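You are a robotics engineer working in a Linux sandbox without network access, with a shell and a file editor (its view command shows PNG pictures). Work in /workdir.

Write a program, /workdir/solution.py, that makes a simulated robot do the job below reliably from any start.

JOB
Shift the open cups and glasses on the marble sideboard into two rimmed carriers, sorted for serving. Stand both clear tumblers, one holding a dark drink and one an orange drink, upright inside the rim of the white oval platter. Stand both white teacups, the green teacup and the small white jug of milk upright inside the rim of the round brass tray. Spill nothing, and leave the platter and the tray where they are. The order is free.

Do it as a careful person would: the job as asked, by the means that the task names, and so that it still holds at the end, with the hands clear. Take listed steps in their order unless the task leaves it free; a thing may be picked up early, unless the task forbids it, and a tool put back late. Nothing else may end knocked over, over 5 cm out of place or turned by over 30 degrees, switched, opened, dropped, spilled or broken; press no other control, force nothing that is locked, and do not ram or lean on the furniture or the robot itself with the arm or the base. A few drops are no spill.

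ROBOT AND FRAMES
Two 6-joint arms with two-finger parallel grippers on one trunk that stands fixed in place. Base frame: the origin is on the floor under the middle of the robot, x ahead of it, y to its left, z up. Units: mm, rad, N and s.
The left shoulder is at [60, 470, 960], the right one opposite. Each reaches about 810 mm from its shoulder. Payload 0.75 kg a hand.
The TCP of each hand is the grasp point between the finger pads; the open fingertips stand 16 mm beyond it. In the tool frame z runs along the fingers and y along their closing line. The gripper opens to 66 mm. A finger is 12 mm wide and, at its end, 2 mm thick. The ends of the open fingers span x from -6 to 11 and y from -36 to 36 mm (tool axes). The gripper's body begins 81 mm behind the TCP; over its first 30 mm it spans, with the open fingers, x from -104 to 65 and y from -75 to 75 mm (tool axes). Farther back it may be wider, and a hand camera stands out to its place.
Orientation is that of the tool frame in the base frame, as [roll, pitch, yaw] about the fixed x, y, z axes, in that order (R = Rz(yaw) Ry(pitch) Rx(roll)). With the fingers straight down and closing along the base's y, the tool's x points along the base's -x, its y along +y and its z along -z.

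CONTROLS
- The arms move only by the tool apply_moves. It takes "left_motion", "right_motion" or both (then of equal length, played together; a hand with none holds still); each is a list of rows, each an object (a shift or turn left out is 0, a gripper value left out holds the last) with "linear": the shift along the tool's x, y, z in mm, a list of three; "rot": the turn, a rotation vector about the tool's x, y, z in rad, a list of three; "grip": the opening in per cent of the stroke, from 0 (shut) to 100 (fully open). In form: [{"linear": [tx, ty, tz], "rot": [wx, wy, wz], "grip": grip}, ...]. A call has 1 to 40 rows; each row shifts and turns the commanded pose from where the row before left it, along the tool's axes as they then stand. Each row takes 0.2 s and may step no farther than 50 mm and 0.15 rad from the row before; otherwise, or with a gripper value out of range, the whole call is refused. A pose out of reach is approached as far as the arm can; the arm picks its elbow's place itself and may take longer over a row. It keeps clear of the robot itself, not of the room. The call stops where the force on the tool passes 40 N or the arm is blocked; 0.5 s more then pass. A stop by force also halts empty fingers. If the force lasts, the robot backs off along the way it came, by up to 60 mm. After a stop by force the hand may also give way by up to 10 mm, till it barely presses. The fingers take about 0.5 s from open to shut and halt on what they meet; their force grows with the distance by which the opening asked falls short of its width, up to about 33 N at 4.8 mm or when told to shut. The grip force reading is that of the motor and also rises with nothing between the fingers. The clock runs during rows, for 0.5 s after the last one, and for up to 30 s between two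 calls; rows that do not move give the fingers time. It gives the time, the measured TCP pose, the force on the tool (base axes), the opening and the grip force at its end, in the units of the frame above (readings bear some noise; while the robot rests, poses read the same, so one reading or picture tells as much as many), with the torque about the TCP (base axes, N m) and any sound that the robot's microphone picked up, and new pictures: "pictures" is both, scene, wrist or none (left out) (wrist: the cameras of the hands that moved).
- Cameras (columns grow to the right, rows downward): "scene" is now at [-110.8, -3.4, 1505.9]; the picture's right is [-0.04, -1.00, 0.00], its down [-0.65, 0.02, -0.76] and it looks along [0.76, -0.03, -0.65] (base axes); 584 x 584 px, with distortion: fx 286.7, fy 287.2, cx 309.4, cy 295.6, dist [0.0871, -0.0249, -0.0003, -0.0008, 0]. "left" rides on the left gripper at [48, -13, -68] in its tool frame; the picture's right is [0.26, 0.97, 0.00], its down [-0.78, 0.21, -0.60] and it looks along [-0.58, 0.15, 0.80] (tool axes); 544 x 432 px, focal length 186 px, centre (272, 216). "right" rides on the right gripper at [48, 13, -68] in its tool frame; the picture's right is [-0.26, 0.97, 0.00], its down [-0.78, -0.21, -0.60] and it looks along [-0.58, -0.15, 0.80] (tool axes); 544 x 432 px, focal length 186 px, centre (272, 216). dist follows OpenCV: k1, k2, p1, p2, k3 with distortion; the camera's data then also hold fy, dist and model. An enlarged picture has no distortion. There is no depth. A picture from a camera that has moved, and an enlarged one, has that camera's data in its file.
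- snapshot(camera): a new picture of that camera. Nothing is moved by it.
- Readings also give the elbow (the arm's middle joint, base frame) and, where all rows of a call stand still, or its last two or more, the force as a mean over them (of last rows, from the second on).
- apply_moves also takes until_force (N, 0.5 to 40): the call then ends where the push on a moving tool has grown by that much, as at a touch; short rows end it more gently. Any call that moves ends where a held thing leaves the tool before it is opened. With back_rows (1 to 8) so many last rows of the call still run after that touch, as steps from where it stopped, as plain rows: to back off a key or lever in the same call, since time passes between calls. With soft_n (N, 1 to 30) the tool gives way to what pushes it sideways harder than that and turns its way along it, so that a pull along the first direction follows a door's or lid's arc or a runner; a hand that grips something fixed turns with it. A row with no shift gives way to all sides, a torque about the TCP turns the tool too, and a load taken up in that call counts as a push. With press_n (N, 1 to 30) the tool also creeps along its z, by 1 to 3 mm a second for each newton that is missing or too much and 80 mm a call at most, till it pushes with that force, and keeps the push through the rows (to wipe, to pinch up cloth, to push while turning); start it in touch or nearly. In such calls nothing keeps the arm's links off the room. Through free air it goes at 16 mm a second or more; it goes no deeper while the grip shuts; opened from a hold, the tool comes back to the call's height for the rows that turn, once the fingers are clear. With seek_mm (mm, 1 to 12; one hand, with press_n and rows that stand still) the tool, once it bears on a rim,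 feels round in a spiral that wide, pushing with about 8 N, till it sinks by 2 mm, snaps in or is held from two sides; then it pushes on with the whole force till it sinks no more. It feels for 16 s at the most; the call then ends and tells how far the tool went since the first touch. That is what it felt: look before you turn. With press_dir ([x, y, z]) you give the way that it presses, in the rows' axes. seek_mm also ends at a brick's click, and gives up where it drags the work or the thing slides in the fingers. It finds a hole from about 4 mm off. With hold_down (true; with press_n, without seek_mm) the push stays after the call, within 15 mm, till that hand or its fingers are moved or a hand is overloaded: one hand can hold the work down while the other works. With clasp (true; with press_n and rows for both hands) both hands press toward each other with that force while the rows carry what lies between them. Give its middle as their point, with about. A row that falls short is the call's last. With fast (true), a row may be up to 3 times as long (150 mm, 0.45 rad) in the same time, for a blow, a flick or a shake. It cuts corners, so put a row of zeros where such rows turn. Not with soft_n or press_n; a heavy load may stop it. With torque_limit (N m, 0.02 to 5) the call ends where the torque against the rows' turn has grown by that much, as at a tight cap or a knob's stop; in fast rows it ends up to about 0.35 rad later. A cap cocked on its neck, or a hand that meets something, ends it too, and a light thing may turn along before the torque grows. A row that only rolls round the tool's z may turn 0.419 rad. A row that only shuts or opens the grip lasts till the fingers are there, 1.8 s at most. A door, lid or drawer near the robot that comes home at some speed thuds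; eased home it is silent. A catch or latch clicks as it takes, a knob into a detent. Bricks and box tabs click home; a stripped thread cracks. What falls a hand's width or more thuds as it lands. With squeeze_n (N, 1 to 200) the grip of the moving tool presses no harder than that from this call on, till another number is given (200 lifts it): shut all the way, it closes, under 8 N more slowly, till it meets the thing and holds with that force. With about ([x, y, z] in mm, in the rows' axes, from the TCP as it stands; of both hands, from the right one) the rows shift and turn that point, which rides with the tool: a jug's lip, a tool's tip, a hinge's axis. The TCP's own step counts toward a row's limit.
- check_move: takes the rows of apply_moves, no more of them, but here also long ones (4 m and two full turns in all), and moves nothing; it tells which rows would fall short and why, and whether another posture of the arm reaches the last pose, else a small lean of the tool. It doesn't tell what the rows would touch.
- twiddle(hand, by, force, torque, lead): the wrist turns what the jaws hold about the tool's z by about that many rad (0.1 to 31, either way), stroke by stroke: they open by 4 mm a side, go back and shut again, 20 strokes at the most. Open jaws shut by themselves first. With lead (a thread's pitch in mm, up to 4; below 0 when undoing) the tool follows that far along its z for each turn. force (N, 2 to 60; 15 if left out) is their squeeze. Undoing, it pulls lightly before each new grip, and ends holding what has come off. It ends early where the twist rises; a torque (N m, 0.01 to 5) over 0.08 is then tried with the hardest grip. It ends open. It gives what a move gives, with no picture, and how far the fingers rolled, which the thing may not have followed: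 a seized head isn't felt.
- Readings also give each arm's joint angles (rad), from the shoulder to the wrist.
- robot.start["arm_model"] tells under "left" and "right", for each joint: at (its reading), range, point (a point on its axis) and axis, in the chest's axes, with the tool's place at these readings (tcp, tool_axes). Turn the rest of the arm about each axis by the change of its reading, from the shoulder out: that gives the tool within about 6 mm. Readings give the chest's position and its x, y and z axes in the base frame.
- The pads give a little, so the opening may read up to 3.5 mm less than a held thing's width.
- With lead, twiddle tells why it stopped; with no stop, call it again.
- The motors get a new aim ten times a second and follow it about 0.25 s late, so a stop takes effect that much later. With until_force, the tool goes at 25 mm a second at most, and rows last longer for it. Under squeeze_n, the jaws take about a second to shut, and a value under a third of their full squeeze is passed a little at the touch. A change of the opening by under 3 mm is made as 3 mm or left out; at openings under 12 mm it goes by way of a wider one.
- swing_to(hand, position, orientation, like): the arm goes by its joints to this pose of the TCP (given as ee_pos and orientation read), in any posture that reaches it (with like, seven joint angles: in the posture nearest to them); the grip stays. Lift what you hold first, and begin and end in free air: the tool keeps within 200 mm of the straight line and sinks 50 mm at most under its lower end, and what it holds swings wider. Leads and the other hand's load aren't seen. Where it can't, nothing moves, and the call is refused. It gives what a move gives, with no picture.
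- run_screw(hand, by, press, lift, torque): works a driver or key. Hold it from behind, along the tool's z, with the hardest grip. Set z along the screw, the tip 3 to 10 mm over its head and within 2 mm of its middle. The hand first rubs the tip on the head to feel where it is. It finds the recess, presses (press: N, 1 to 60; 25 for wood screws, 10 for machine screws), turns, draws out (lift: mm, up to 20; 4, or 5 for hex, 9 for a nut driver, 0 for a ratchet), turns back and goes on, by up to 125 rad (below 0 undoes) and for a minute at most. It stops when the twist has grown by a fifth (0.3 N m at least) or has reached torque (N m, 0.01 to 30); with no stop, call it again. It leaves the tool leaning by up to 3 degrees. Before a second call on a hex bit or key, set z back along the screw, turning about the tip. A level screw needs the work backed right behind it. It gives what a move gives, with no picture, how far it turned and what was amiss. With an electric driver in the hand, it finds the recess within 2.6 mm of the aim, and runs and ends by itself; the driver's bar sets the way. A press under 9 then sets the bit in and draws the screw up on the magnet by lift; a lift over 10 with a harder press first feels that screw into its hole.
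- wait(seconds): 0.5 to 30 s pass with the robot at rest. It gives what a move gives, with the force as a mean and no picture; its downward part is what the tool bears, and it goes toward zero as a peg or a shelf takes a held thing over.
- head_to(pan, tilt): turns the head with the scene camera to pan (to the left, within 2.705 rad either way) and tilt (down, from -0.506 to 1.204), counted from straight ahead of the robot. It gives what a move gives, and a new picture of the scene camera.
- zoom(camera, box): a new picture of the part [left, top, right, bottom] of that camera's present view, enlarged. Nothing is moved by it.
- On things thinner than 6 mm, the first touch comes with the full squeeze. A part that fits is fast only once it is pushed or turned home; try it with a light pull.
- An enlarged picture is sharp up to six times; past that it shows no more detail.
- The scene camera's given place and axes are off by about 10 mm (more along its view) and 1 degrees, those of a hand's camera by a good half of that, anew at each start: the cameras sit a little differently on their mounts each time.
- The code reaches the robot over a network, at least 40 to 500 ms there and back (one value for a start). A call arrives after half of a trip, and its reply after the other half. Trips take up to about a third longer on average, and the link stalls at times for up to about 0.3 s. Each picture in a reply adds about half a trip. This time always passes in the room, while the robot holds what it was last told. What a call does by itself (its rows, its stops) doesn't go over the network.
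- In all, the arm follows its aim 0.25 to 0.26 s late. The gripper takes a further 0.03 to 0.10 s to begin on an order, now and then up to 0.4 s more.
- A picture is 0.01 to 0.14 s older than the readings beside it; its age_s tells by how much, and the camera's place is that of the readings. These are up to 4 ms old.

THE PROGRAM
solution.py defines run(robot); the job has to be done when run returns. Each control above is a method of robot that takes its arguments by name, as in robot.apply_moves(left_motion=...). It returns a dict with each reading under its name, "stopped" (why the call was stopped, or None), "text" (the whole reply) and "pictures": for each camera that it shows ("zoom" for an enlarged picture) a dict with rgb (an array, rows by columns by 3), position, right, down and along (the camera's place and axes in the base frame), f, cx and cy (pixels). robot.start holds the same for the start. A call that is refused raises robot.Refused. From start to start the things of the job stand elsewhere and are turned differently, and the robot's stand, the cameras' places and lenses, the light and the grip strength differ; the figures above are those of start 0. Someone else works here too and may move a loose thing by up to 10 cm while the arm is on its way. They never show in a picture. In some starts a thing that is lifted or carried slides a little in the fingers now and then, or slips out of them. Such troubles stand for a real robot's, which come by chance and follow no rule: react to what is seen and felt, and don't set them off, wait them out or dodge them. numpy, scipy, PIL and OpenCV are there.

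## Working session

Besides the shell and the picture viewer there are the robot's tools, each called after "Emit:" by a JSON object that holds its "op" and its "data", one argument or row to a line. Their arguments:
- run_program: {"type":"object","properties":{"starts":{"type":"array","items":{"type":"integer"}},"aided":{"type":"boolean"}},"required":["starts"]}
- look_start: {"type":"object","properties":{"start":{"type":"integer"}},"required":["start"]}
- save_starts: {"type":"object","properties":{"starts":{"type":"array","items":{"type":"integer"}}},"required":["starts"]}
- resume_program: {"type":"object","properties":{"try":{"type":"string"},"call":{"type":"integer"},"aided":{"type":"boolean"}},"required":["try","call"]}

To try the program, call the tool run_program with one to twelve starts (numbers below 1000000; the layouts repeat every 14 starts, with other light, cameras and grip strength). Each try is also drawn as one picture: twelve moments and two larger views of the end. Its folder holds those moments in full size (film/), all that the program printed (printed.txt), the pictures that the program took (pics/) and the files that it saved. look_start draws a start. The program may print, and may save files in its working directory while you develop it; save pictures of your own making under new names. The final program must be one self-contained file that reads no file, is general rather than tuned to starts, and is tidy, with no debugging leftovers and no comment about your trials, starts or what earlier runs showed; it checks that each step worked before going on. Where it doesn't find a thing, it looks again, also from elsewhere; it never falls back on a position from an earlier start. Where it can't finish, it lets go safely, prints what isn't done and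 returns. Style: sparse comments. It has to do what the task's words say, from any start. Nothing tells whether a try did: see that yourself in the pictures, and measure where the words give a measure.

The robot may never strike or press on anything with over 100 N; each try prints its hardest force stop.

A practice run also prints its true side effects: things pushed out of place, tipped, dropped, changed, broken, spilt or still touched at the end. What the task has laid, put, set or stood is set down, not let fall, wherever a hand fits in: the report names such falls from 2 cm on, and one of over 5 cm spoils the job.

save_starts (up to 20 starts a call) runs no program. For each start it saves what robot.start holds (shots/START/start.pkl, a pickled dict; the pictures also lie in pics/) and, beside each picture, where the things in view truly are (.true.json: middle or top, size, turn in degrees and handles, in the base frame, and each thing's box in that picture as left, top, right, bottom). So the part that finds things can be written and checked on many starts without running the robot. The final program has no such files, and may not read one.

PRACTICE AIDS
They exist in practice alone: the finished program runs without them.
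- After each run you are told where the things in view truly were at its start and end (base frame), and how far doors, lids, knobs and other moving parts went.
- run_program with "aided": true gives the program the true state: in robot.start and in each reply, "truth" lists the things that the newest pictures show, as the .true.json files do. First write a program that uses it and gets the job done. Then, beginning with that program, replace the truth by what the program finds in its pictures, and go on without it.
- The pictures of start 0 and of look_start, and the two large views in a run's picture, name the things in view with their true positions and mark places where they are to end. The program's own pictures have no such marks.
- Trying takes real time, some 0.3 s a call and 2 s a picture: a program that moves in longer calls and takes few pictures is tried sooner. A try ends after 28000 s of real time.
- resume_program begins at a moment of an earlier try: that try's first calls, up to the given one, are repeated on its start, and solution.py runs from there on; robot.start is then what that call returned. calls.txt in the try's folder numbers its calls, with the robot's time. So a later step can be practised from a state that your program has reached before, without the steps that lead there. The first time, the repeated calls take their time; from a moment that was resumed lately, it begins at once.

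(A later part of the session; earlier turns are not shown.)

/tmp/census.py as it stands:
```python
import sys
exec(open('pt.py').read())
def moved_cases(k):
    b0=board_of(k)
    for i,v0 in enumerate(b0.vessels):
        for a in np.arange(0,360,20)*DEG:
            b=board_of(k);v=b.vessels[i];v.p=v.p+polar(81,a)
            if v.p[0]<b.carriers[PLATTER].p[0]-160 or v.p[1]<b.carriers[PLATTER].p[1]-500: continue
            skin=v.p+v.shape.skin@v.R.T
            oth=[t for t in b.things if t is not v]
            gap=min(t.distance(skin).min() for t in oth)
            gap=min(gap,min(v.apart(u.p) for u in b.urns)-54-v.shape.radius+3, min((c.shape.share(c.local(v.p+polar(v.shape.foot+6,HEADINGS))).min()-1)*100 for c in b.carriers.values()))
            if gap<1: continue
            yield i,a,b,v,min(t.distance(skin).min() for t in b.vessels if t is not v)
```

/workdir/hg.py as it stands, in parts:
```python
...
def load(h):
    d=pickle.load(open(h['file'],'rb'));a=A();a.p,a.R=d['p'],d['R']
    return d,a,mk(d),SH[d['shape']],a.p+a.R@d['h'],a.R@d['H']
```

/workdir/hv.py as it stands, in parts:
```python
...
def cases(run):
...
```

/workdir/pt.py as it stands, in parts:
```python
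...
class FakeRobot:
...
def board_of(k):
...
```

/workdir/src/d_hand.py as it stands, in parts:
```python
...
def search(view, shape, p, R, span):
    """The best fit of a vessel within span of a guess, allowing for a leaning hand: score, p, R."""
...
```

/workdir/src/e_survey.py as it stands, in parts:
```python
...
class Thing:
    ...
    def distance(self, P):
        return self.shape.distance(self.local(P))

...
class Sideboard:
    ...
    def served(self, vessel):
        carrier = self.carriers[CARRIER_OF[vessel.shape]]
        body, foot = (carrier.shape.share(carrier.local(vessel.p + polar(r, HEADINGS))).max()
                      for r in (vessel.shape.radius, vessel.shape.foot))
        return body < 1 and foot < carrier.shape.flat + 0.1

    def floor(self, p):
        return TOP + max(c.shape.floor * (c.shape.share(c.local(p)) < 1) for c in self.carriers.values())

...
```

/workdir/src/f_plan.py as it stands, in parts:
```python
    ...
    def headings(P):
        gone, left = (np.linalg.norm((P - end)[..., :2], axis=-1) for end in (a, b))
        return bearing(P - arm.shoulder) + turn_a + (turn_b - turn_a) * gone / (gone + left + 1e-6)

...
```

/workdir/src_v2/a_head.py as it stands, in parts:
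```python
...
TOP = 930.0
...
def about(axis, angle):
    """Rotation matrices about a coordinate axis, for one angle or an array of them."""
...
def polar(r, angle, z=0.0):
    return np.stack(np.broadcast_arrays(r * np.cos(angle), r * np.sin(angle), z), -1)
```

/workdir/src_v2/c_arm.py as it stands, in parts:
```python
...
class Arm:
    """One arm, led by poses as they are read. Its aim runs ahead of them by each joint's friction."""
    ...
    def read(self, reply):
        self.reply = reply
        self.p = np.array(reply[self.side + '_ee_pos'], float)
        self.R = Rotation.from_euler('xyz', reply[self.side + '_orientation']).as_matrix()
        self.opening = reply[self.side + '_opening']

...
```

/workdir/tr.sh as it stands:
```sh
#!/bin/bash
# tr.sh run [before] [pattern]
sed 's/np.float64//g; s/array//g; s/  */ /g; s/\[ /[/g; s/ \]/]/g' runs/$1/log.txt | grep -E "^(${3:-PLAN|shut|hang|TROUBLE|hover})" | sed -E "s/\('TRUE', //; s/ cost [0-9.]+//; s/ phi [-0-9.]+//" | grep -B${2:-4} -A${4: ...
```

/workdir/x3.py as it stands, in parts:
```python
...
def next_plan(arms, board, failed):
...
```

Emit:
{"op": "run_program", "data": {
  "starts": [0,4,10,7,3,12],
  "aided": true
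}}

```text
start 0: the program ran to its end; ended at 966 s after 704 calls; force stops 0; side effects: none; picture: runs/016_start0/film.png
truly, at the start (base frame, mm): tumbler middle [588.0, -481.0, 976.0], turned 116.0 degrees; platter top [535.0, -210.0, 936.0], turned 0.0 degrees; tumbler middle [389.0, -412.0, 976.0], turned -61.0 degrees; teacup middle [423.0, -550.0, 961.0], turned 83.0 degrees; brass tray top [520.0, 90.0, 933.0], turned -90.0 degrees; teacup middle [389.0, 342.0, 961.0], turned 88.0 degrees; teacup middle [530.0, 342.0, 961.0], turned 90.0 degrees; milk jug middle [435.0, 552.0, 980.0], turned -101.0 degrees; drawer key middle [365.0, 40.0, 842.0], turned to -0.0 degrees (shut 0.0, open 90.0); brass tray middle [520.0, 90.0, 943.0], turned -90.0 degrees; candle drawer ring middle [352.0, -695.0, 832.0], turned to 0.0 degrees (shut 0.0, open 120.0); silk daisy middle [547.0, 357.0, 1181.0], turned -90.0 degrees; silk marigold middle [588.0, 319.0, 1181.0], turned -90.0 degrees; silk marigold middle [570.0, 344.0, 1212.0], turned -90.0 degrees; silk marigold middle [609.0, 308.0, 1205.0], turned -90.0 degrees; silk marigold middle [546.0, 409.0, 1181.0], turned -90.0 degrees
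truly, at the end (base frame, mm): tumbler middle [490.0, -211.0, 982.0], turned 174.0 degrees; tumbler middle [589.0, -211.0, 982.0], turned -40.0 degrees; teacup middle [510.0, -1.0, 965.0], turned 168.0 degrees; brass tray top [520.0, 90.0, 933.0], turned -90.0 degrees; teacup middle [618.0, 101.0, 965.0], turned 92.0 degrees; teacup middle [546.0, 200.0, 965.0], turned 41.0 degrees; milk jug middle [407.0, 116.0, 984.0], turned 113.0 degrees; candle drawer ring middle [352.0, -695.0, 832.0], turned to 0.0 degrees (shut 0.0, open 120.0); linen drawer ring middle [352.0, 795.0, 832.0], turned to 0.0 degrees (shut 0.0, open 120.0); silk marigold middle [551.0, 481.0, 1183.0], turned -90.0 degrees; silk marigold middle [546.0, 409.0, 1181.0], turned -90.0 degrees; silk marigold middle [583.0, 514.0, 1183.0], turned -90.0 degrees; silk marigold middle [545.0, 436.0, 1219.0], turned -90.0 degrees; silk marigold middle [572.0, 487.0, 1217.0], turned -90.0 degrees
truly, parts that move: drawer key turns from 0 (shut) to 90 (open) degrees: -0 at the start, -0 to -0 on the way, -0 at the end; candle drawer ring turns from 0 (shut) to 120 (open) degrees: 0 at the start, 0 to 0 on the way, 0 at the end; linen drawer ring turns from 0 (shut) to 120 (open) degrees: 0 at the start, 0 to 0 on the way, 0 at the end; silver drawer ring turns from 0 (shut) to 120 (open) degrees: 0 at the start, 0 to 0 on the way, 0 at the end; candle drawer slides from 0 (shut) to 400 (open) mm: 0 at the start, 0 to 0 on the way, 0 at the end; silver drawer slides from 0 (shut) to 400 (open) mm: 0 at the start, 0 to 0 on the way, 0 at the end
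Trouble: the teacup has slid in the fingers.
All six vessels stand on their carriers.

start 4: the program ran to its end; ended at 1113 s after 699 calls; force stops 0; side effects: none; picture: runs/016_start4/film.png
truly, at the start (base frame, mm): tumbler middle [555.0, -324.0, 976.0], turned 42.0 degrees; platter top [535.0, -110.0, 936.0], turned 0.0 degrees; tumbler middle [410.0, -290.0, 976.0], turned -90.0 degrees; teacup middle [394.0, -406.0, 961.0], turned -95.0 degrees; brass tray top [520.0, 190.0, 933.0], turned -90.0 degrees; teacup middle [379.0, 436.0, 961.0], turned -89.0 degrees; teacup middle [530.0, 442.0, 961.0], turned 90.0 degrees; milk jug middle [464.0, 651.0, 980.0], turned -172.0 degrees; brass tray middle [520.0, 190.0, 943.0], turned -90.0 degrees; drawer key middle [365.0, 140.0, 842.0], turned to -0.0 degrees (shut 0.0, open 90.0); silk daisy middle [547.0, 457.0, 1181.0], turned -90.0 degrees; silk marigold middle [588.0, 419.0, 1181.0], turned -90.0 degrees; candle drawer ring middle [352.0, -595.0, 832.0], turned to 0.0 degrees (shut 0.0, open 120.0); silk marigold middle [570.0, 444.0, 1212.0], turned -90.0 degrees; silk marigold middle [609.0, 408.0, 1205.0], turned -90.0 degrees; silk marigold middle [546.0, 509.0, 1181.0], turned -90.0 degrees
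truly, at the end (base frame, mm): tumbler middle [483.0, -111.0, 982.0], turned 52.0 degrees; tumbler middle [585.0, -109.0, 982.0], turned -85.0 degrees; teacup middle [486.0, 104.0, 965.0], turned 12.0 degrees; brass tray top [520.0, 190.0, 933.0], turned -90.0 degrees; teacup middle [607.0, 138.0, 965.0], turned -125.0 degrees; teacup middle [586.0, 272.0, 965.0], turned -3.0 degrees; milk jug middle [416.0, 226.0, 984.0], turned -154.0 degrees; candle drawer ring middle [352.0, -595.0, 832.0], turned to 0.0 degrees (shut 0.0, open 120.0); silk marigold middle [551.0, 581.0, 1183.0], turned -90.0 degrees; silk marigold middle [546.0, 509.0, 1181.0], turned -90.0 degrees; silk marigold middle [545.0, 536.0, 1219.0], turned -90.0 degrees; silk daisy middle [547.0, 457.0, 1181.0], turned -90.0 degrees; silver drawer ring middle [352.0, 435.0, 832.0], turned to 0.0 degrees (shut 0.0, open 120.0); silk marigold middle [583.0, 614.0, 1183.0], turned -90.0 degrees; silk marigold middle [572.0, 587.0, 1217.0], turned -90.0 degrees; linen drawer ring middle [352.0, 895.0, 832.0], turned to 0.0 degrees (shut 0.0, open 120.0)
truly, parts that move: drawer key turns from 0 (shut) to 90 (open) degrees: -0 at the start, -0 to -0 on the way, -0 at the end; candle drawer ring turns from 0 (shut) to 120 (open) degrees: 0 at the start, 0 to 0 on the way, 0 at the end; silver drawer ring turns from 0 (shut) to 120 (open) degrees: 0 at the start, 0 to 0 on the way, 0 at the end; linen drawer ring turns from 0 (shut) to 120 (open) degrees: 0 at the start, 0 to 0 on the way, 0 at the end; candle drawer slides from 0 (shut) to 400 (open) mm: 0 at the start, 0 to 0 on the way, 0 at the end; silver drawer slides from 0 (shut) to 400 (open) mm: 0 at the start, 0 to 0 on the way, 0 at the end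; silver drawer ring turns from 0 (shut) to 120 (open) degrees: 0 at the start, 0 to 0 on the way, 0 at the end; silver drawer ring turns from 0 (shut) to 120 (open) degrees: 0 at the start, 0 to 0 on the way, 0 at the end
All six vessels stand on their carriers.

start 10: the program ran to its end; ended at 1036 s after 657 calls; force stops 0; side effects: none; picture: runs/016_start10/film.png
truly, at the start (base frame, mm): tumbler middle [614.0, -449.0, 976.0], turned 66.0 degrees; platter top [535.0, -160.0, 936.0], turned 0.0 degrees; tumbler middle [395.0, -346.0, 976.0], turned 100.0 degrees; teacup middle [463.0, -557.0, 961.0], turned -86.0 degrees; brass tray top [520.0, 140.0, 933.0], turned -90.0 degrees; teacup middle [410.0, 392.0, 961.0], turned 90.0 degrees; teacup middle [530.0, 392.0, 961.0], turned 90.0 degrees; milk jug middle [488.0, 622.0, 980.0], turned 79.0 degrees; candle drawer ring middle [352.0, -645.0, 832.0], turned to 0.0 degrees (shut 0.0, open 120.0); drawer key middle [365.0, 90.0, 842.0], turned to -0.0 degrees (shut 0.0, open 90.0); brass tray middle [520.0, 140.0, 943.0], turned -90.0 degrees; silk daisy middle [547.0, 407.0, 1181.0], turned -90.0 degrees; silk marigold middle [588.0, 369.0, 1181.0], turned -90.0 degrees; silk marigold middle [570.0, 394.0, 1212.0], turned -90.0 degrees; silk marigold middle [609.0, 358.0, 1205.0], turned -90.0 degrees; silk marigold middle [546.0, 459.0, 1181.0], turned -90.0 degrees
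truly, at the end (base frame, mm): tumbler middle [489.0, -159.0, 982.0], turned 107.0 degrees; platter top [535.0, -160.0, 936.0], turned 0.0 degrees; tumbler middle [591.0, -162.0, 982.0], turned 117.0 degrees; teacup middle [511.0, 54.0, 965.0], turned 4.0 degrees; brass tray top [520.0, 140.0, 933.0], turned -90.0 degrees; teacup middle [607.0, 125.0, 965.0], turned 81.0 degrees; teacup middle [557.0, 240.0, 965.0], turned 39.0 degrees; milk jug middle [449.0, 163.0, 984.0], turned -10.0 degrees; candle drawer ring middle [352.0, -645.0, 832.0], turned to 0.0 degrees (shut 0.0, open 120.0); silk marigold middle [551.0, 531.0, 1183.0], turned -90.0 degrees; silk marigold middle [546.0, 459.0, 1181.0], turned -90.0 degrees; linen drawer ring middle [352.0, 845.0, 832.0], turned to 0.0 degrees (shut 0.0, open 120.0); silk marigold middle [545.0, 486.0, 1219.0], turned -90.0 degrees; silk marigold middle [583.0, 564.0, 1183.0], turned -90.0 degrees; silk marigold middle [572.0, 537.0, 1217.0], turned -90.0 degrees; silk daisy middle [547.0, 407.0, 1181.0], turned -90.0 degrees
truly, parts that move: candle drawer ring turns from 0 (shut) to 120 (open) degrees: 0 at the start, 0 to 0 on the way, 0 at the end; drawer key turns from 0 (shut) to 90 (open) degrees: -0 at the start, -0 to -0 on the way, -0 at the end; linen drawer ring turns from 0 (shut) to 120 (open) degrees: 0 at the start, 0 to 0 on the way, 0 at the end; silver drawer ring turns from 0 (shut) to 120 (open) degrees: 0 at the start, 0 to 0 on the way, 0 at the end; candle drawer slides from 0 (shut) to 400 (open) mm: 0 at the start, 0 to 0 on the way, 0 at the end; silver drawer slides from 0 (shut) to 400 (open) mm: 0 at the start, 0 to 0 on the way, 0 at the end
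Trouble: the handle of the teacup points elsewhere.
All six vessels stand on their carriers.

start 7: the program ran to its end; ended at 753 s after 561 calls; force stops 0; side effects: none; picture: runs/016_start7/film.png
truly, at the start (base frame, mm): tumbler middle [512.0, -317.0, 976.0], turned 104.0 degrees; platter top [435.0, -110.0, 936.0], turned 0.0 degrees; tumbler middle [298.0, -334.0, 976.0], turned -56.0 degrees; teacup middle [310.0, -526.0, 961.0], turned -110.0 degrees; brass tray top [438.0, 196.0, 933.0], turned -179.0 degrees; teacup middle [310.0, 442.0, 961.0], turned 90.0 degrees; teacup middle [430.0, 442.0, 961.0], turned 90.0 degrees; milk jug middle [342.0, 607.0, 980.0], turned -118.0 degrees; brass tray middle [438.0, 196.0, 943.0], turned -179.0 degrees; serving platter middle [435.0, -110.0, 944.0], turned 0.0 degrees; silk daisy middle [447.0, 457.0, 1181.0], turned -90.0 degrees; silk marigold middle [509.0, 408.0, 1205.0], turned -90.0 degrees; silk marigold middle [470.0, 444.0, 1212.0], turned -90.0 degrees; drawer key middle [265.0, 140.0, 842.0], turned to -0.0 degrees (shut 0.0, open 90.0); silver drawer ring middle [252.0, -135.0, 832.0], turned to 0.0 degrees (shut 0.0, open 120.0); silk marigold middle [446.0, 509.0, 1181.0], turned -90.0 degrees
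truly, at the end (base frame, mm): tumbler middle [383.0, -106.0, 982.0], turned 128.0 degrees; tumbler middle [485.0, -110.0, 982.0], turned -50.0 degrees; teacup middle [412.0, 113.0, 965.0], turned 22.0 degrees; brass tray top [438.0, 196.0, 933.0], turned -179.0 degrees; teacup middle [528.0, 158.0, 965.0], turned 21.0 degrees; teacup middle [501.0, 300.0, 965.0], turned 33.0 degrees; milk jug middle [336.0, 242.0, 984.0], turned -151.0 degrees; silk marigold middle [451.0, 581.0, 1183.0], turned -90.0 degrees; silk marigold middle [446.0, 509.0, 1181.0], turned -90.0 degrees; silk marigold middle [445.0, 536.0, 1219.0], turned -90.0 degrees; candle drawer ring middle [252.0, -595.0, 832.0], turned to 0.0 degrees (shut 0.0, open 120.0); silk marigold middle [483.0, 614.0, 1183.0], turned -90.0 degrees; silk daisy middle [447.0, 457.0, 1181.0], turned -90.0 degrees; silk marigold middle [472.0, 587.0, 1217.0], turned -90.0 degrees; silver drawer ring middle [252.0, 435.0, 832.0], turned to 0.0 degrees (shut 0.0, open 120.0); silk marigold middle [467.0, 485.0, 1241.0], turned -90.0 degrees
truly, parts that move: drawer key turns from 0 (shut) to 90 (open) degrees: -0 at the start, -0 to -0 on the way, -0 at the end; silver drawer ring turns from 0 (shut) to 120 (open) degrees: 0 at the start, 0 to 0 on the way, 0 at the end; candle drawer ring turns from 0 (shut) to 120 (open) degrees: 0 at the start, 0 to 0 on the way, 0 at the end; silver drawer ring turns from 0 (shut) to 120 (open) degrees: 0 at the start, 0 to 0 on the way, 0 at the end; silver drawer ring turns from 0 (shut) to 120 (open) degrees: 0 at the start, 0 to 0 on the way, 0 at the end; candle drawer slides from 0 (shut) to 400 (open) mm: 0 at the start, 0 to 0 on the way, 0 at the end; silver drawer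 slides from 0 (shut) to 400 (open) mm: 0 at the start, 0 to 0 on the way, 0 at the end
Trouble: the teacup has slid in the fingers.
All six vessels stand on their carriers.

start 3: the program ran to its end; ended at 900 s after 660 calls; force stops 0; side effects: none; picture: runs/016_start3/film.png
truly, at the start (base frame, mm): tumbler middle [590.0, -451.0, 976.0], turned 153.0 degrees; platter top [535.0, -160.0, 936.0], turned 0.0 degrees; tumbler middle [447.0, -347.0, 976.0], turned -172.0 degrees; teacup middle [397.0, -566.0, 961.0], turned -143.0 degrees; brass tray top [520.0, 140.0, 933.0], turned -90.0 degrees; teacup middle [403.0, 421.0, 961.0], turned 55.0 degrees; teacup middle [530.0, 392.0, 961.0], turned 90.0 degrees; milk jug middle [501.0, 656.0, 980.0], turned 46.0 degrees; brass tray middle [520.0, 140.0, 943.0], turned -90.0 degrees; silk daisy middle [547.0, 407.0, 1181.0], turned -90.0 degrees; silk marigold middle [588.0, 369.0, 1181.0], turned -90.0 degrees; candle drawer ring middle [352.0, -645.0, 832.0], turned to 0.0 degrees (shut 0.0, open 120.0); drawer key middle [365.0, 90.0, 842.0], turned to -0.0 degrees (shut 0.0, open 90.0); silk marigold middle [570.0, 394.0, 1212.0], turned -90.0 degrees; silk marigold middle [546.0, 459.0, 1181.0], turned -90.0 degrees; silk marigold middle [609.0, 358.0, 1205.0], turned -90.0 degrees
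truly, at the end (base frame, mm): tumbler middle [483.0, -157.0, 982.0], turned -154.0 degrees; tumbler middle [584.0, -160.0, 982.0], turned -157.0 degrees; teacup middle [476.0, 47.0, 965.0], turned -158.0 degrees; brass tray top [520.0, 140.0, 933.0], turned -90.0 degrees; teacup middle [622.0, 124.0, 965.0], turned 52.0 degrees; teacup middle [569.0, 234.0, 965.0], turned 2.0 degrees; milk jug middle [451.0, 173.0, 984.0], turned -9.0 degrees; candle drawer ring middle [352.0, -645.0, 832.0], turned to 0.0 degrees (shut 0.0, open 120.0); silk marigold middle [551.0, 531.0, 1183.0], turned -90.0 degrees; silk marigold middle [546.0, 459.0, 1181.0], turned -90.0 degrees; linen drawer ring middle [352.0, 845.0, 832.0], turned to 0.0 degrees (shut 0.0, open 120.0); silk marigold middle [545.0, 486.0, 1219.0], turned -90.0 degrees; silk marigold middle [583.0, 564.0, 1183.0], turned -90.0 degrees; silk marigold middle [572.0, 537.0, 1217.0], turned -90.0 degrees; silver drawer ring middle [352.0, 385.0, 832.0], turned to 0.0 degrees (shut 0.0, open 120.0); silk daisy middle [547.0, 407.0, 1181.0], turned -90.0 degrees
truly, parts that move: candle drawer ring turns from 0 (shut) to 120 (open) degrees: 0 at the start, 0 to 0 on the way, 0 at the end; drawer key turns from 0 (shut) to 90 (open) degrees: -0 at the start, -0 to -0 on the way, -0 at the end; linen drawer ring turns from 0 (shut) to 120 (open) degrees: 0 at the start, 0 to 0 on the way, 0 at the end; silver drawer ring turns from 0 (shut) to 120 (open) degrees: 0 at the start, 0 to 0 on the way, 0 at the end; linen drawer slides from 0 (shut) to 400 (open) mm: 0 at the start, 0 to 0 on the way, 0 at the end; candle drawer slides from 0 (shut) to 400 (open) mm: 0 at the start, 0 to 0 on the way, 0 at the end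; silver drawer slides from 0 (shut) to 400 (open) mm: 0 at the start, 0 to 0 on the way, 0 at the end
All six vessels stand on their carriers.

start 12: the program ran to its end; ended at 815 s after 573 calls; force stops 0; side effects: none; picture: runs/016_start12/film.png
truly, at the start (base frame, mm): tumbler middle [449.0, -464.0, 976.0], turned -84.0 degrees; platter top [435.0, -210.0, 936.0], turned 0.0 degrees; tumbler middle [336.0, -440.0, 976.0], turned 143.0 degrees; teacup middle [404.0, -588.0, 961.0], turned -149.0 degrees; brass tray top [420.0, 90.0, 933.0], turned -90.0 degrees; teacup middle [302.0, 349.0, 961.0], turned 149.0 degrees; teacup middle [430.0, 342.0, 961.0], turned 90.0 degrees; milk jug middle [304.0, 576.0, 980.0], turned 100.0 degrees; brass tray middle [420.0, 90.0, 943.0], turned -90.0 degrees; serving platter middle [435.0, -210.0, 944.0], turned 0.0 degrees; silk marigold middle [488.0, 319.0, 1181.0], turned -90.0 degrees; silk daisy middle [447.0, 357.0, 1181.0], turned -90.0 degrees; drawer key middle [265.0, 40.0, 842.0], turned to -0.0 degrees (shut 0.0, open 90.0); silk marigold middle [509.0, 308.0, 1205.0], turned -90.0 degrees; silk marigold middle [470.0, 344.0, 1212.0], turned -90.0 degrees; silk daisy middle [544.0, 312.0, 1183.0], turned -90.0 degrees
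truly, at the end (base frame, mm): tumbler middle [393.0, -213.0, 982.0], turned -38.0 degrees; platter top [435.0, -210.0, 936.0], turned 0.0 degrees; tumbler middle [488.0, -213.0, 982.0], turned 158.0 degrees; teacup middle [402.0, -7.0, 965.0], turned -142.0 degrees; teacup middle [504.0, 93.0, 965.0], turned 161.0 degrees; teacup middle [443.0, 187.0, 965.0], turned 20.0 degrees; milk jug middle [344.0, 102.0, 984.0], turned 1.0 degrees; silk marigold middle [451.0, 481.0, 1183.0], turned -90.0 degrees; candle drawer ring middle [252.0, -695.0, 832.0], turned to 0.0 degrees (shut 0.0, open 120.0); silk marigold middle [483.0, 514.0, 1183.0], turned -90.0 degrees; linen drawer ring middle [252.0, 795.0, 832.0], turned to 0.0 degrees (shut 0.0, open 120.0); silk marigold middle [446.0, 409.0, 1181.0], turned -90.0 degrees; silk marigold middle [472.0, 487.0, 1217.0], turned -90.0 degrees; silk marigold middle [445.0, 436.0, 1219.0], turned -90.0 degrees; silk daisy middle [447.0, 357.0, 1181.0], turned -90.0 degrees; silk marigold middle [517.0, 517.0, 1213.0], turned -90.0 degrees
truly, parts that move: drawer key turns from 0 (shut) to 90 (open) degrees: -0 at the start, -0 to -0 on the way, -0 at the end; silver drawer ring turns from 0 (shut) to 120 (open) degrees: 0 at the start, 0 to 0 on the way, 0 at the end; linen drawer ring turns from 0 (shut) to 120 (open) degrees: 0 at the start, 0 to 0 on the way, 0 at the end; candle drawer ring turns from 0 (shut) to 120 (open) degrees: 0 at the start, 0 to 0 on the way, 0 at the end; candle drawer slides from 0 (shut) to 400 (open) mm: 0 at the start, 0 to 0 on the way, 0 at the end; silver drawer slides from 0 (shut) to 400 (open) mm: 0 at the start, 0 to 0 on the way, 0 at the end
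All six vessels stand on their carriers.
```

```bash
cd /workdir && cat > /tmp/t.py <<'E'
import re,glob
for r in sorted(glob.glob('runs/016_*')):
    print('==',r);on=False;o=''
    for l in open(r+'/log.txt'):
        l=re.sub(r'np.float64|array|\'TRUE\', ','',l);l=re.sub(r' +',' ',l).replace('[ ','[').replace(' ]',']').strip()
        w=l.split()[0]
        if w=='PLAN':
            if o: print(o)
            m=re.match(r'PLAN (\w+) ([a-z ]+) \[(.*?)\].*cost (\S+) tilt (\S+)',l);on=float(m.group(5))<0
            o='%s %s %s c%s t%d'%(m.group(1)[0],m.group(2)[:3],[int(float(x)) for x in m.group(3).split()[:2]],m.group(4)[:2],float(m.group(5))) if on else ''
        elif on and w in('hover','sight'): o+=' %s%s'%(w[0],l.split()[1])
        elif on and w=='miss': o+=' m'+l[5:]
        elif on and w=='shut': o+=' shut'+l.split()[1]
        elif on and w=='fetch': o+=' f%s %s'%(l.split()[1],re.search(r'([\d.]+)\]\), (\d+)',l).groups() if ']' in l else '')
    if o: print(o)
E
python3 - < /tmp/t.py; for s in 0 7 10; do ./tr.sh 016_start$s 5; done
```

```text
== runs/016_start0
l tea [520, 334] c0 t-33 h0.81 s0.82 s0.86 m[0.8 1.1 -1.3] shut5.80 f5.50 ('943.', '2') f5.50 ('945.', '3')
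r tum [590, -470] c0 t-33 h0.86 s0.98 s0.83 m[-1.3 1.1 -0.3] shut4.80 f3.20 ('931.', '1') f3.20 ('931.', '2')
l tea [550, 414] c39 t-47 h0.83 s0.86 s0.77 m[1.8 -0.1 -1.8] shut7.50 f6.50 ('938.', '7') f6.00 ('938.', '9')
l mil [427, 572] c0 t-33 h0.67 s0.70 s0.65 m[-1.8 -1.8 3.1] shut6.00 f5.80 ('939.5', '4') f5.80 ('939.5', '5')
r tum [668, -437] c67 t-33 h0.90 s0.90 s0.89 m[1. 2.5 0.3] shut5.20 f5.20 ('941.', '0') f5.20 ('942.', '1')
l mil [524, 496] c93 t-33 h0.65 s0.59 s0.61 m[2.1 -0.3 3.8] s0.81 m[1.8 1.1 -4.7] s0.80 m[-0.4 1. -0.2] shut4.50 f4.20 ('940.5', '4') f4.20 ('938.5', '4')
== runs/016_start10
l tea [518, 369] c0 t-33 h0.76 s0.83 s0.92 m[-0.7 -1.1 1.5] shut5.10 f4.80 ('938.', '3') f4.80 ('939.', '3')
r tum [599, -445] c0 t-33 h0.83 s0.98 s0.82 m[-0. 3.3 -2.1] s0.88 m[-0.5 -0.2 -0.2] shut5.80 f5.40 ('942.', '3') f5.40 ('943.', '3')
l mil [475, 593] c0 t-33 h0.67 s0.56 s0.68 m[-1. -1.1 -2.7] shut6.10 f5.10 ('936.5', '6') f4.10 ('934.5', '10')
l tea [543, 439] c45 t-47 h0.76 s0.72 s0.83 m[-0.3 -0.1 -1.] shut7.50 f6.10 ('938.', '4') f5.80 ('937.', '3')
r tum [654, -411] c67 t-40 h0.88 s0.92 s0.82 m[-0.6 1.8 0.7] shut6.10 f5.80 ('939.', '1') f5.80 ('940.', '1')
l mil [527, 515] c98 t-40 h0.62 s0.57 s0.67 m[-1. -0.5 -2.2] shut4.80 f4.80 ('937.5', '5') f4.80 ('936.5', '5')
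== runs/016_start12
l mil [303, 559] c0 t-33 h0.66 s0.53 s0.71 m[2.9 -1.7 -2.] shut6.10 f4.70 ('938.5', '6') f4.70 ('936.5', '6')
r tum [448, -460] c0 t-33 h0.85 s0.90 s0.86 m[2.1 1.4 -0.8] shut6.50 f6.50 ('942.', '1') f6.50 ('943.', '1')
r tum [561, -442] c62 t-33 h0.83 s0.92 s0.81 m[1. 2.8 -4.3] s0.82 m[-0.4 -2. 1.8] shut4.90 f4.90 ('941.', '1') f4.70 ('942.', '1')
l mil [428, 470] c95 t-40 h0.68 s0.61 s0.71 m[-2.1 -0.7 3.4] shut4.10 f4.10 ('937.5', '3') f4.10 ('936.5', '3')
== runs/016_start3
l tea [521, 367] c0 t-33 h0.78 s0.71 s0.80 m[-0.4 -1.5 -1.3] shut4.60 f4.60 ('943.', '2') f4.60 ('944.', '2')
l mil [484, 630] c0 t-47 h0.74 s0.75 s0.85 m[-0.8 -0.3 -0.9] shut9.70 f6.90 ('940.5', '9') f6.90 ('938.5', '9')
r tum [572, -451] c0 t-33 h0.81 s0.96 s0.84 m[0.8 0.5 -2.6] shut5.50 f5.50 ('942.', '1') f5.50 ('943.', '1')
l tea [545, 437] c37 t-40 h0.75 s0.73 s0.86 m[-0.7 -1.4 -1.3] shut4.30 f4.30 ('941.', '1') f4.30 ('941.', '1')
r tum [647, -418] c62 t-33 h0.87 s0.94 s0.86 m[0.3 0.6 -0.3] shut5.70 f5.70 ('943.', '1') f5.70 ('939.', '2')
l mil [565, 564] c10 t-47 h0.80 s0.71 s0.84 m[1.3 -0.1 -2.] shut9.50 f6.70 ('939.5', '7') f6.60 ('940.5', '7')
== runs/016_start4
l tea [537, 439] c0 t-33 h0.81 s0.81 s0.88 m[-0. -0.5 -1.] shut5.40 f5.30 ('941.', '3') f5.30 ('941.', '3')
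r tum [566, -324] c0 t-33 h0.82 s0.89 s0.84 m[0.5 -1.1 -0.9] shut5.80 f5.60 ('940.', '1') f5.60 ('943.', '2')
l tea [561, 515] c41 t-47 h0.73 s0.82 s0.90 m[-0.1 -0.2 -1.6] shut7.30 f4.40 ('939.', '7') f4.20 ('940.', '8')
l mil [488, 661] c0 t-40 h0.71 s0.72 s0.75 m[0.7 -0.4 1.1] shut5.80 f5.40 ('941.5', '4') f5.40 ('942.5', '4')
r tum [671, -322] c64 t-33 h0.84 s0.95 s0.87 m[0.3 -1. -2.7] shut5.80 f5.30 ('942.', '2') f5.30 ('943.', '2')
l mil [558, 616] c96 t-40 h0.74 s0.70 s0.79 m[0.6 -1.3 -0.5] shut6.50 f4.40 ('935.5', '9') f4.40 ('935.5', '8')
== runs/016_start7
l mil [349, 607] c0 t-33 h0.72 s0.65 s0.74 m[0.8 -0.2 -1.6] shut6.60 f5.90 ('939.5', '5') f5.80 ('941.5', '5')
r tum [498, -323] c0 t-33 h0.79 s0.93 s0.85 m[2.6 1.7 -1.5] shut7.40 f7.20 ('943.', '3') f7.20 ('944.', '3')
r tum [542, -322] c60 t-33 h0.70 s0.88 s0.78 m[1.8 2.2 -1.6] shut7.80 f7.70 ('943.', '6') f7.70 ('944.', '6')
l mil [418, 557] c93 t-40 h0.80 s0.75 s0.74 m[-5. 2.7 2.4] s0.73 m[0.4 -0.2 -1.1] shut7.20 f6.10 ('937.5', '6') f5.80 ('938.5', '7')
PLAN left teacup [379. 332. 930.] -> [609.3 96.9 948.] tilt 47.29 top 39.00
hover 0.80 off [4.8 2.6 -4.] vs expected [-4.3 6.8 -5.4] lean [1.4 0.8 -5.5]
shut 5.20 32.70
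hang 0.70 foot [7.1 1.7 -3.1] rot [3.9 -1.3 -0.1] open 5.20 depth 11.85 twist 5.12 ([388.2, 331. , 947.]), 5)
hang 0.71 foot [0.6 0.4 -0.5] rot [1. -0.5 2.1] open 5.20 depth 10.87 twist 6.13 ([410., 290., 952.]), 7)
TROUBLE the teacup has slid in the fingers
PLAN left teacup [426.9 414.4 930.] -> [467.7 270.6 948.] tilt 47.29 top 39.00
hover 0.69 off [12.1 17. 12.2] vs expected [10.8 9.8 5.4] lean [3.5 -0.3 -0.]
shut 5.00 33.20
hang 0.83 foot [-1.7 1.3 0.3] rot [1. -0.5 -0.] open 4.60 depth 17.38 twist 0.97 ([429.2, 429. , 944.]), 1)
hang 0.89 foot [13.5 7.1 -8.8] rot [7.3 -6.5 -0.1] open 3.40 depth 10.93 twist 10.53 ([484.5, 291.9, 945.]), 9)
TROUBLE the teacup has slid in the fingers
PLAN left teacup [543. 439.5 930.] -> [503. 370.3 942.] tilt -47.29 top 12.00
hover 0.76 off [4.4 27.9 -13.5] vs expected [-2.3 23.7 -20.] lean [2.1 0.2 1.2]
shut 7.50 32.80
PLAN left teacup [500.8 372.5 930.] -> [529.3 228.5 948.] tilt 40.37 top 39.00
hover 0.77 off [3. 21. -6.] vs expected [-3.9 -3.2 1.] lean [0.1 0.6 -0.]
TROUBLE the handle of the teacup points elsewhere
```

```bash
cd /workdir && cat > /tmp/t.py <<'E'
import sys
exec(open('/tmp/census.py').read())
part=int(sys.argv[1])
rng=np.random.default_rng(1);cases=[]
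hard=pickle.load(open('/tmp/hard.pkl','rb'))
for k in range(14):
    for i,a,b,v,gap in moved_cases(k):
        near=min(c.distance(v.p+v.shape.skin@v.R.T).min() for c in b.carriers.values())
        kind='adj' if gap<9 else 'urn' if (k,i,a) in hard else 'rim' if near<6 else 'any'
        if rng.random()<{'adj':.4,'urn':.15,'rim':.3,'any':.012}[kind]: cases.append((kind,k,i,a))
print(len(cases),flush=True)
for kind,k,i,a in cases[part::2]:
    b=board_of(k);v=b.vessels[i];v.p=v.p+polar(81,a);arms=[Arm(FakeRobot(k),s) for s in('left','right')];o=[];at=v.p[:2].copy()
    for n in range(10):
        pl=next_plan(arms,b,[])
        if pl is None: break
        u=pl.vessel;u.p=np.r_[pl.places[-1][:2],b.floor(pl.places[-1])];u.R=about(2,pl.headings[-1])
        o.append('%s%s%s%.0f/z%.0f'%('*' if u is v else '',u.shape.name[:3],'F' if pl.fetch else '',pl.cost,pl.places[:,2].max()-TOP))
    left=sum(not b.served(u) for u in b.vessels)
    print('LEFT' if left else 'ok',kind,k,at,' '.join(o),flush=True)
E
(python3 - 0 < /tmp/t.py > /tmp/o0.txt 2>&1 &) ; python3 - 1 < /tmp/t.py > /tmp/o1.txt 2>&1; sleep 20; cat /tmp/o0.txt /tmp/o1.txt
```

```text
Still running in the background as job /tmp/bash_jobs.1000/827bbd50b911 (pid 5594).
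```

```bash
cd /workdir; cat /tmp/bash_jobs.1000/827bbd50b911/rc 2>/dev/null; wc -l /tmp/o0.txt /tmp/o1.txt; grep -c '^ok' /tmp/o0.txt /tmp/o1.txt; grep LEFT /tmp/o0.txt /tmp/o1.txt; wc -l src/*.py; cat build.sh
```

```text
  12 /tmp/o0.txt
  13 /tmp/o1.txt
  25 total
/tmp/o0.txt:11
/tmp/o1.txt:12
   62 src/a_head.py
  324 src/b_vision.py
  173 src/c_arm.py
  122 src/d_hand.py
  213 src/e_survey.py
  264 src/f_plan.py
  262 src/g_shift.py
   21 src/z_debug.py
 1441 total
#!/bin/bash
S="src/a_head.py src/b_vision.py src/c_arm.py src/d_hand.py src/e_survey.py src/f_plan.py src/g_shift.py"
if [ "$1" = final ]; then cat $S | grep -v '#dbg$' > solution.py; else cat $S src/z_debug.py "$@" > solution.py; fi
python3 -m py_compile solution.py && wc -l solution.py
```

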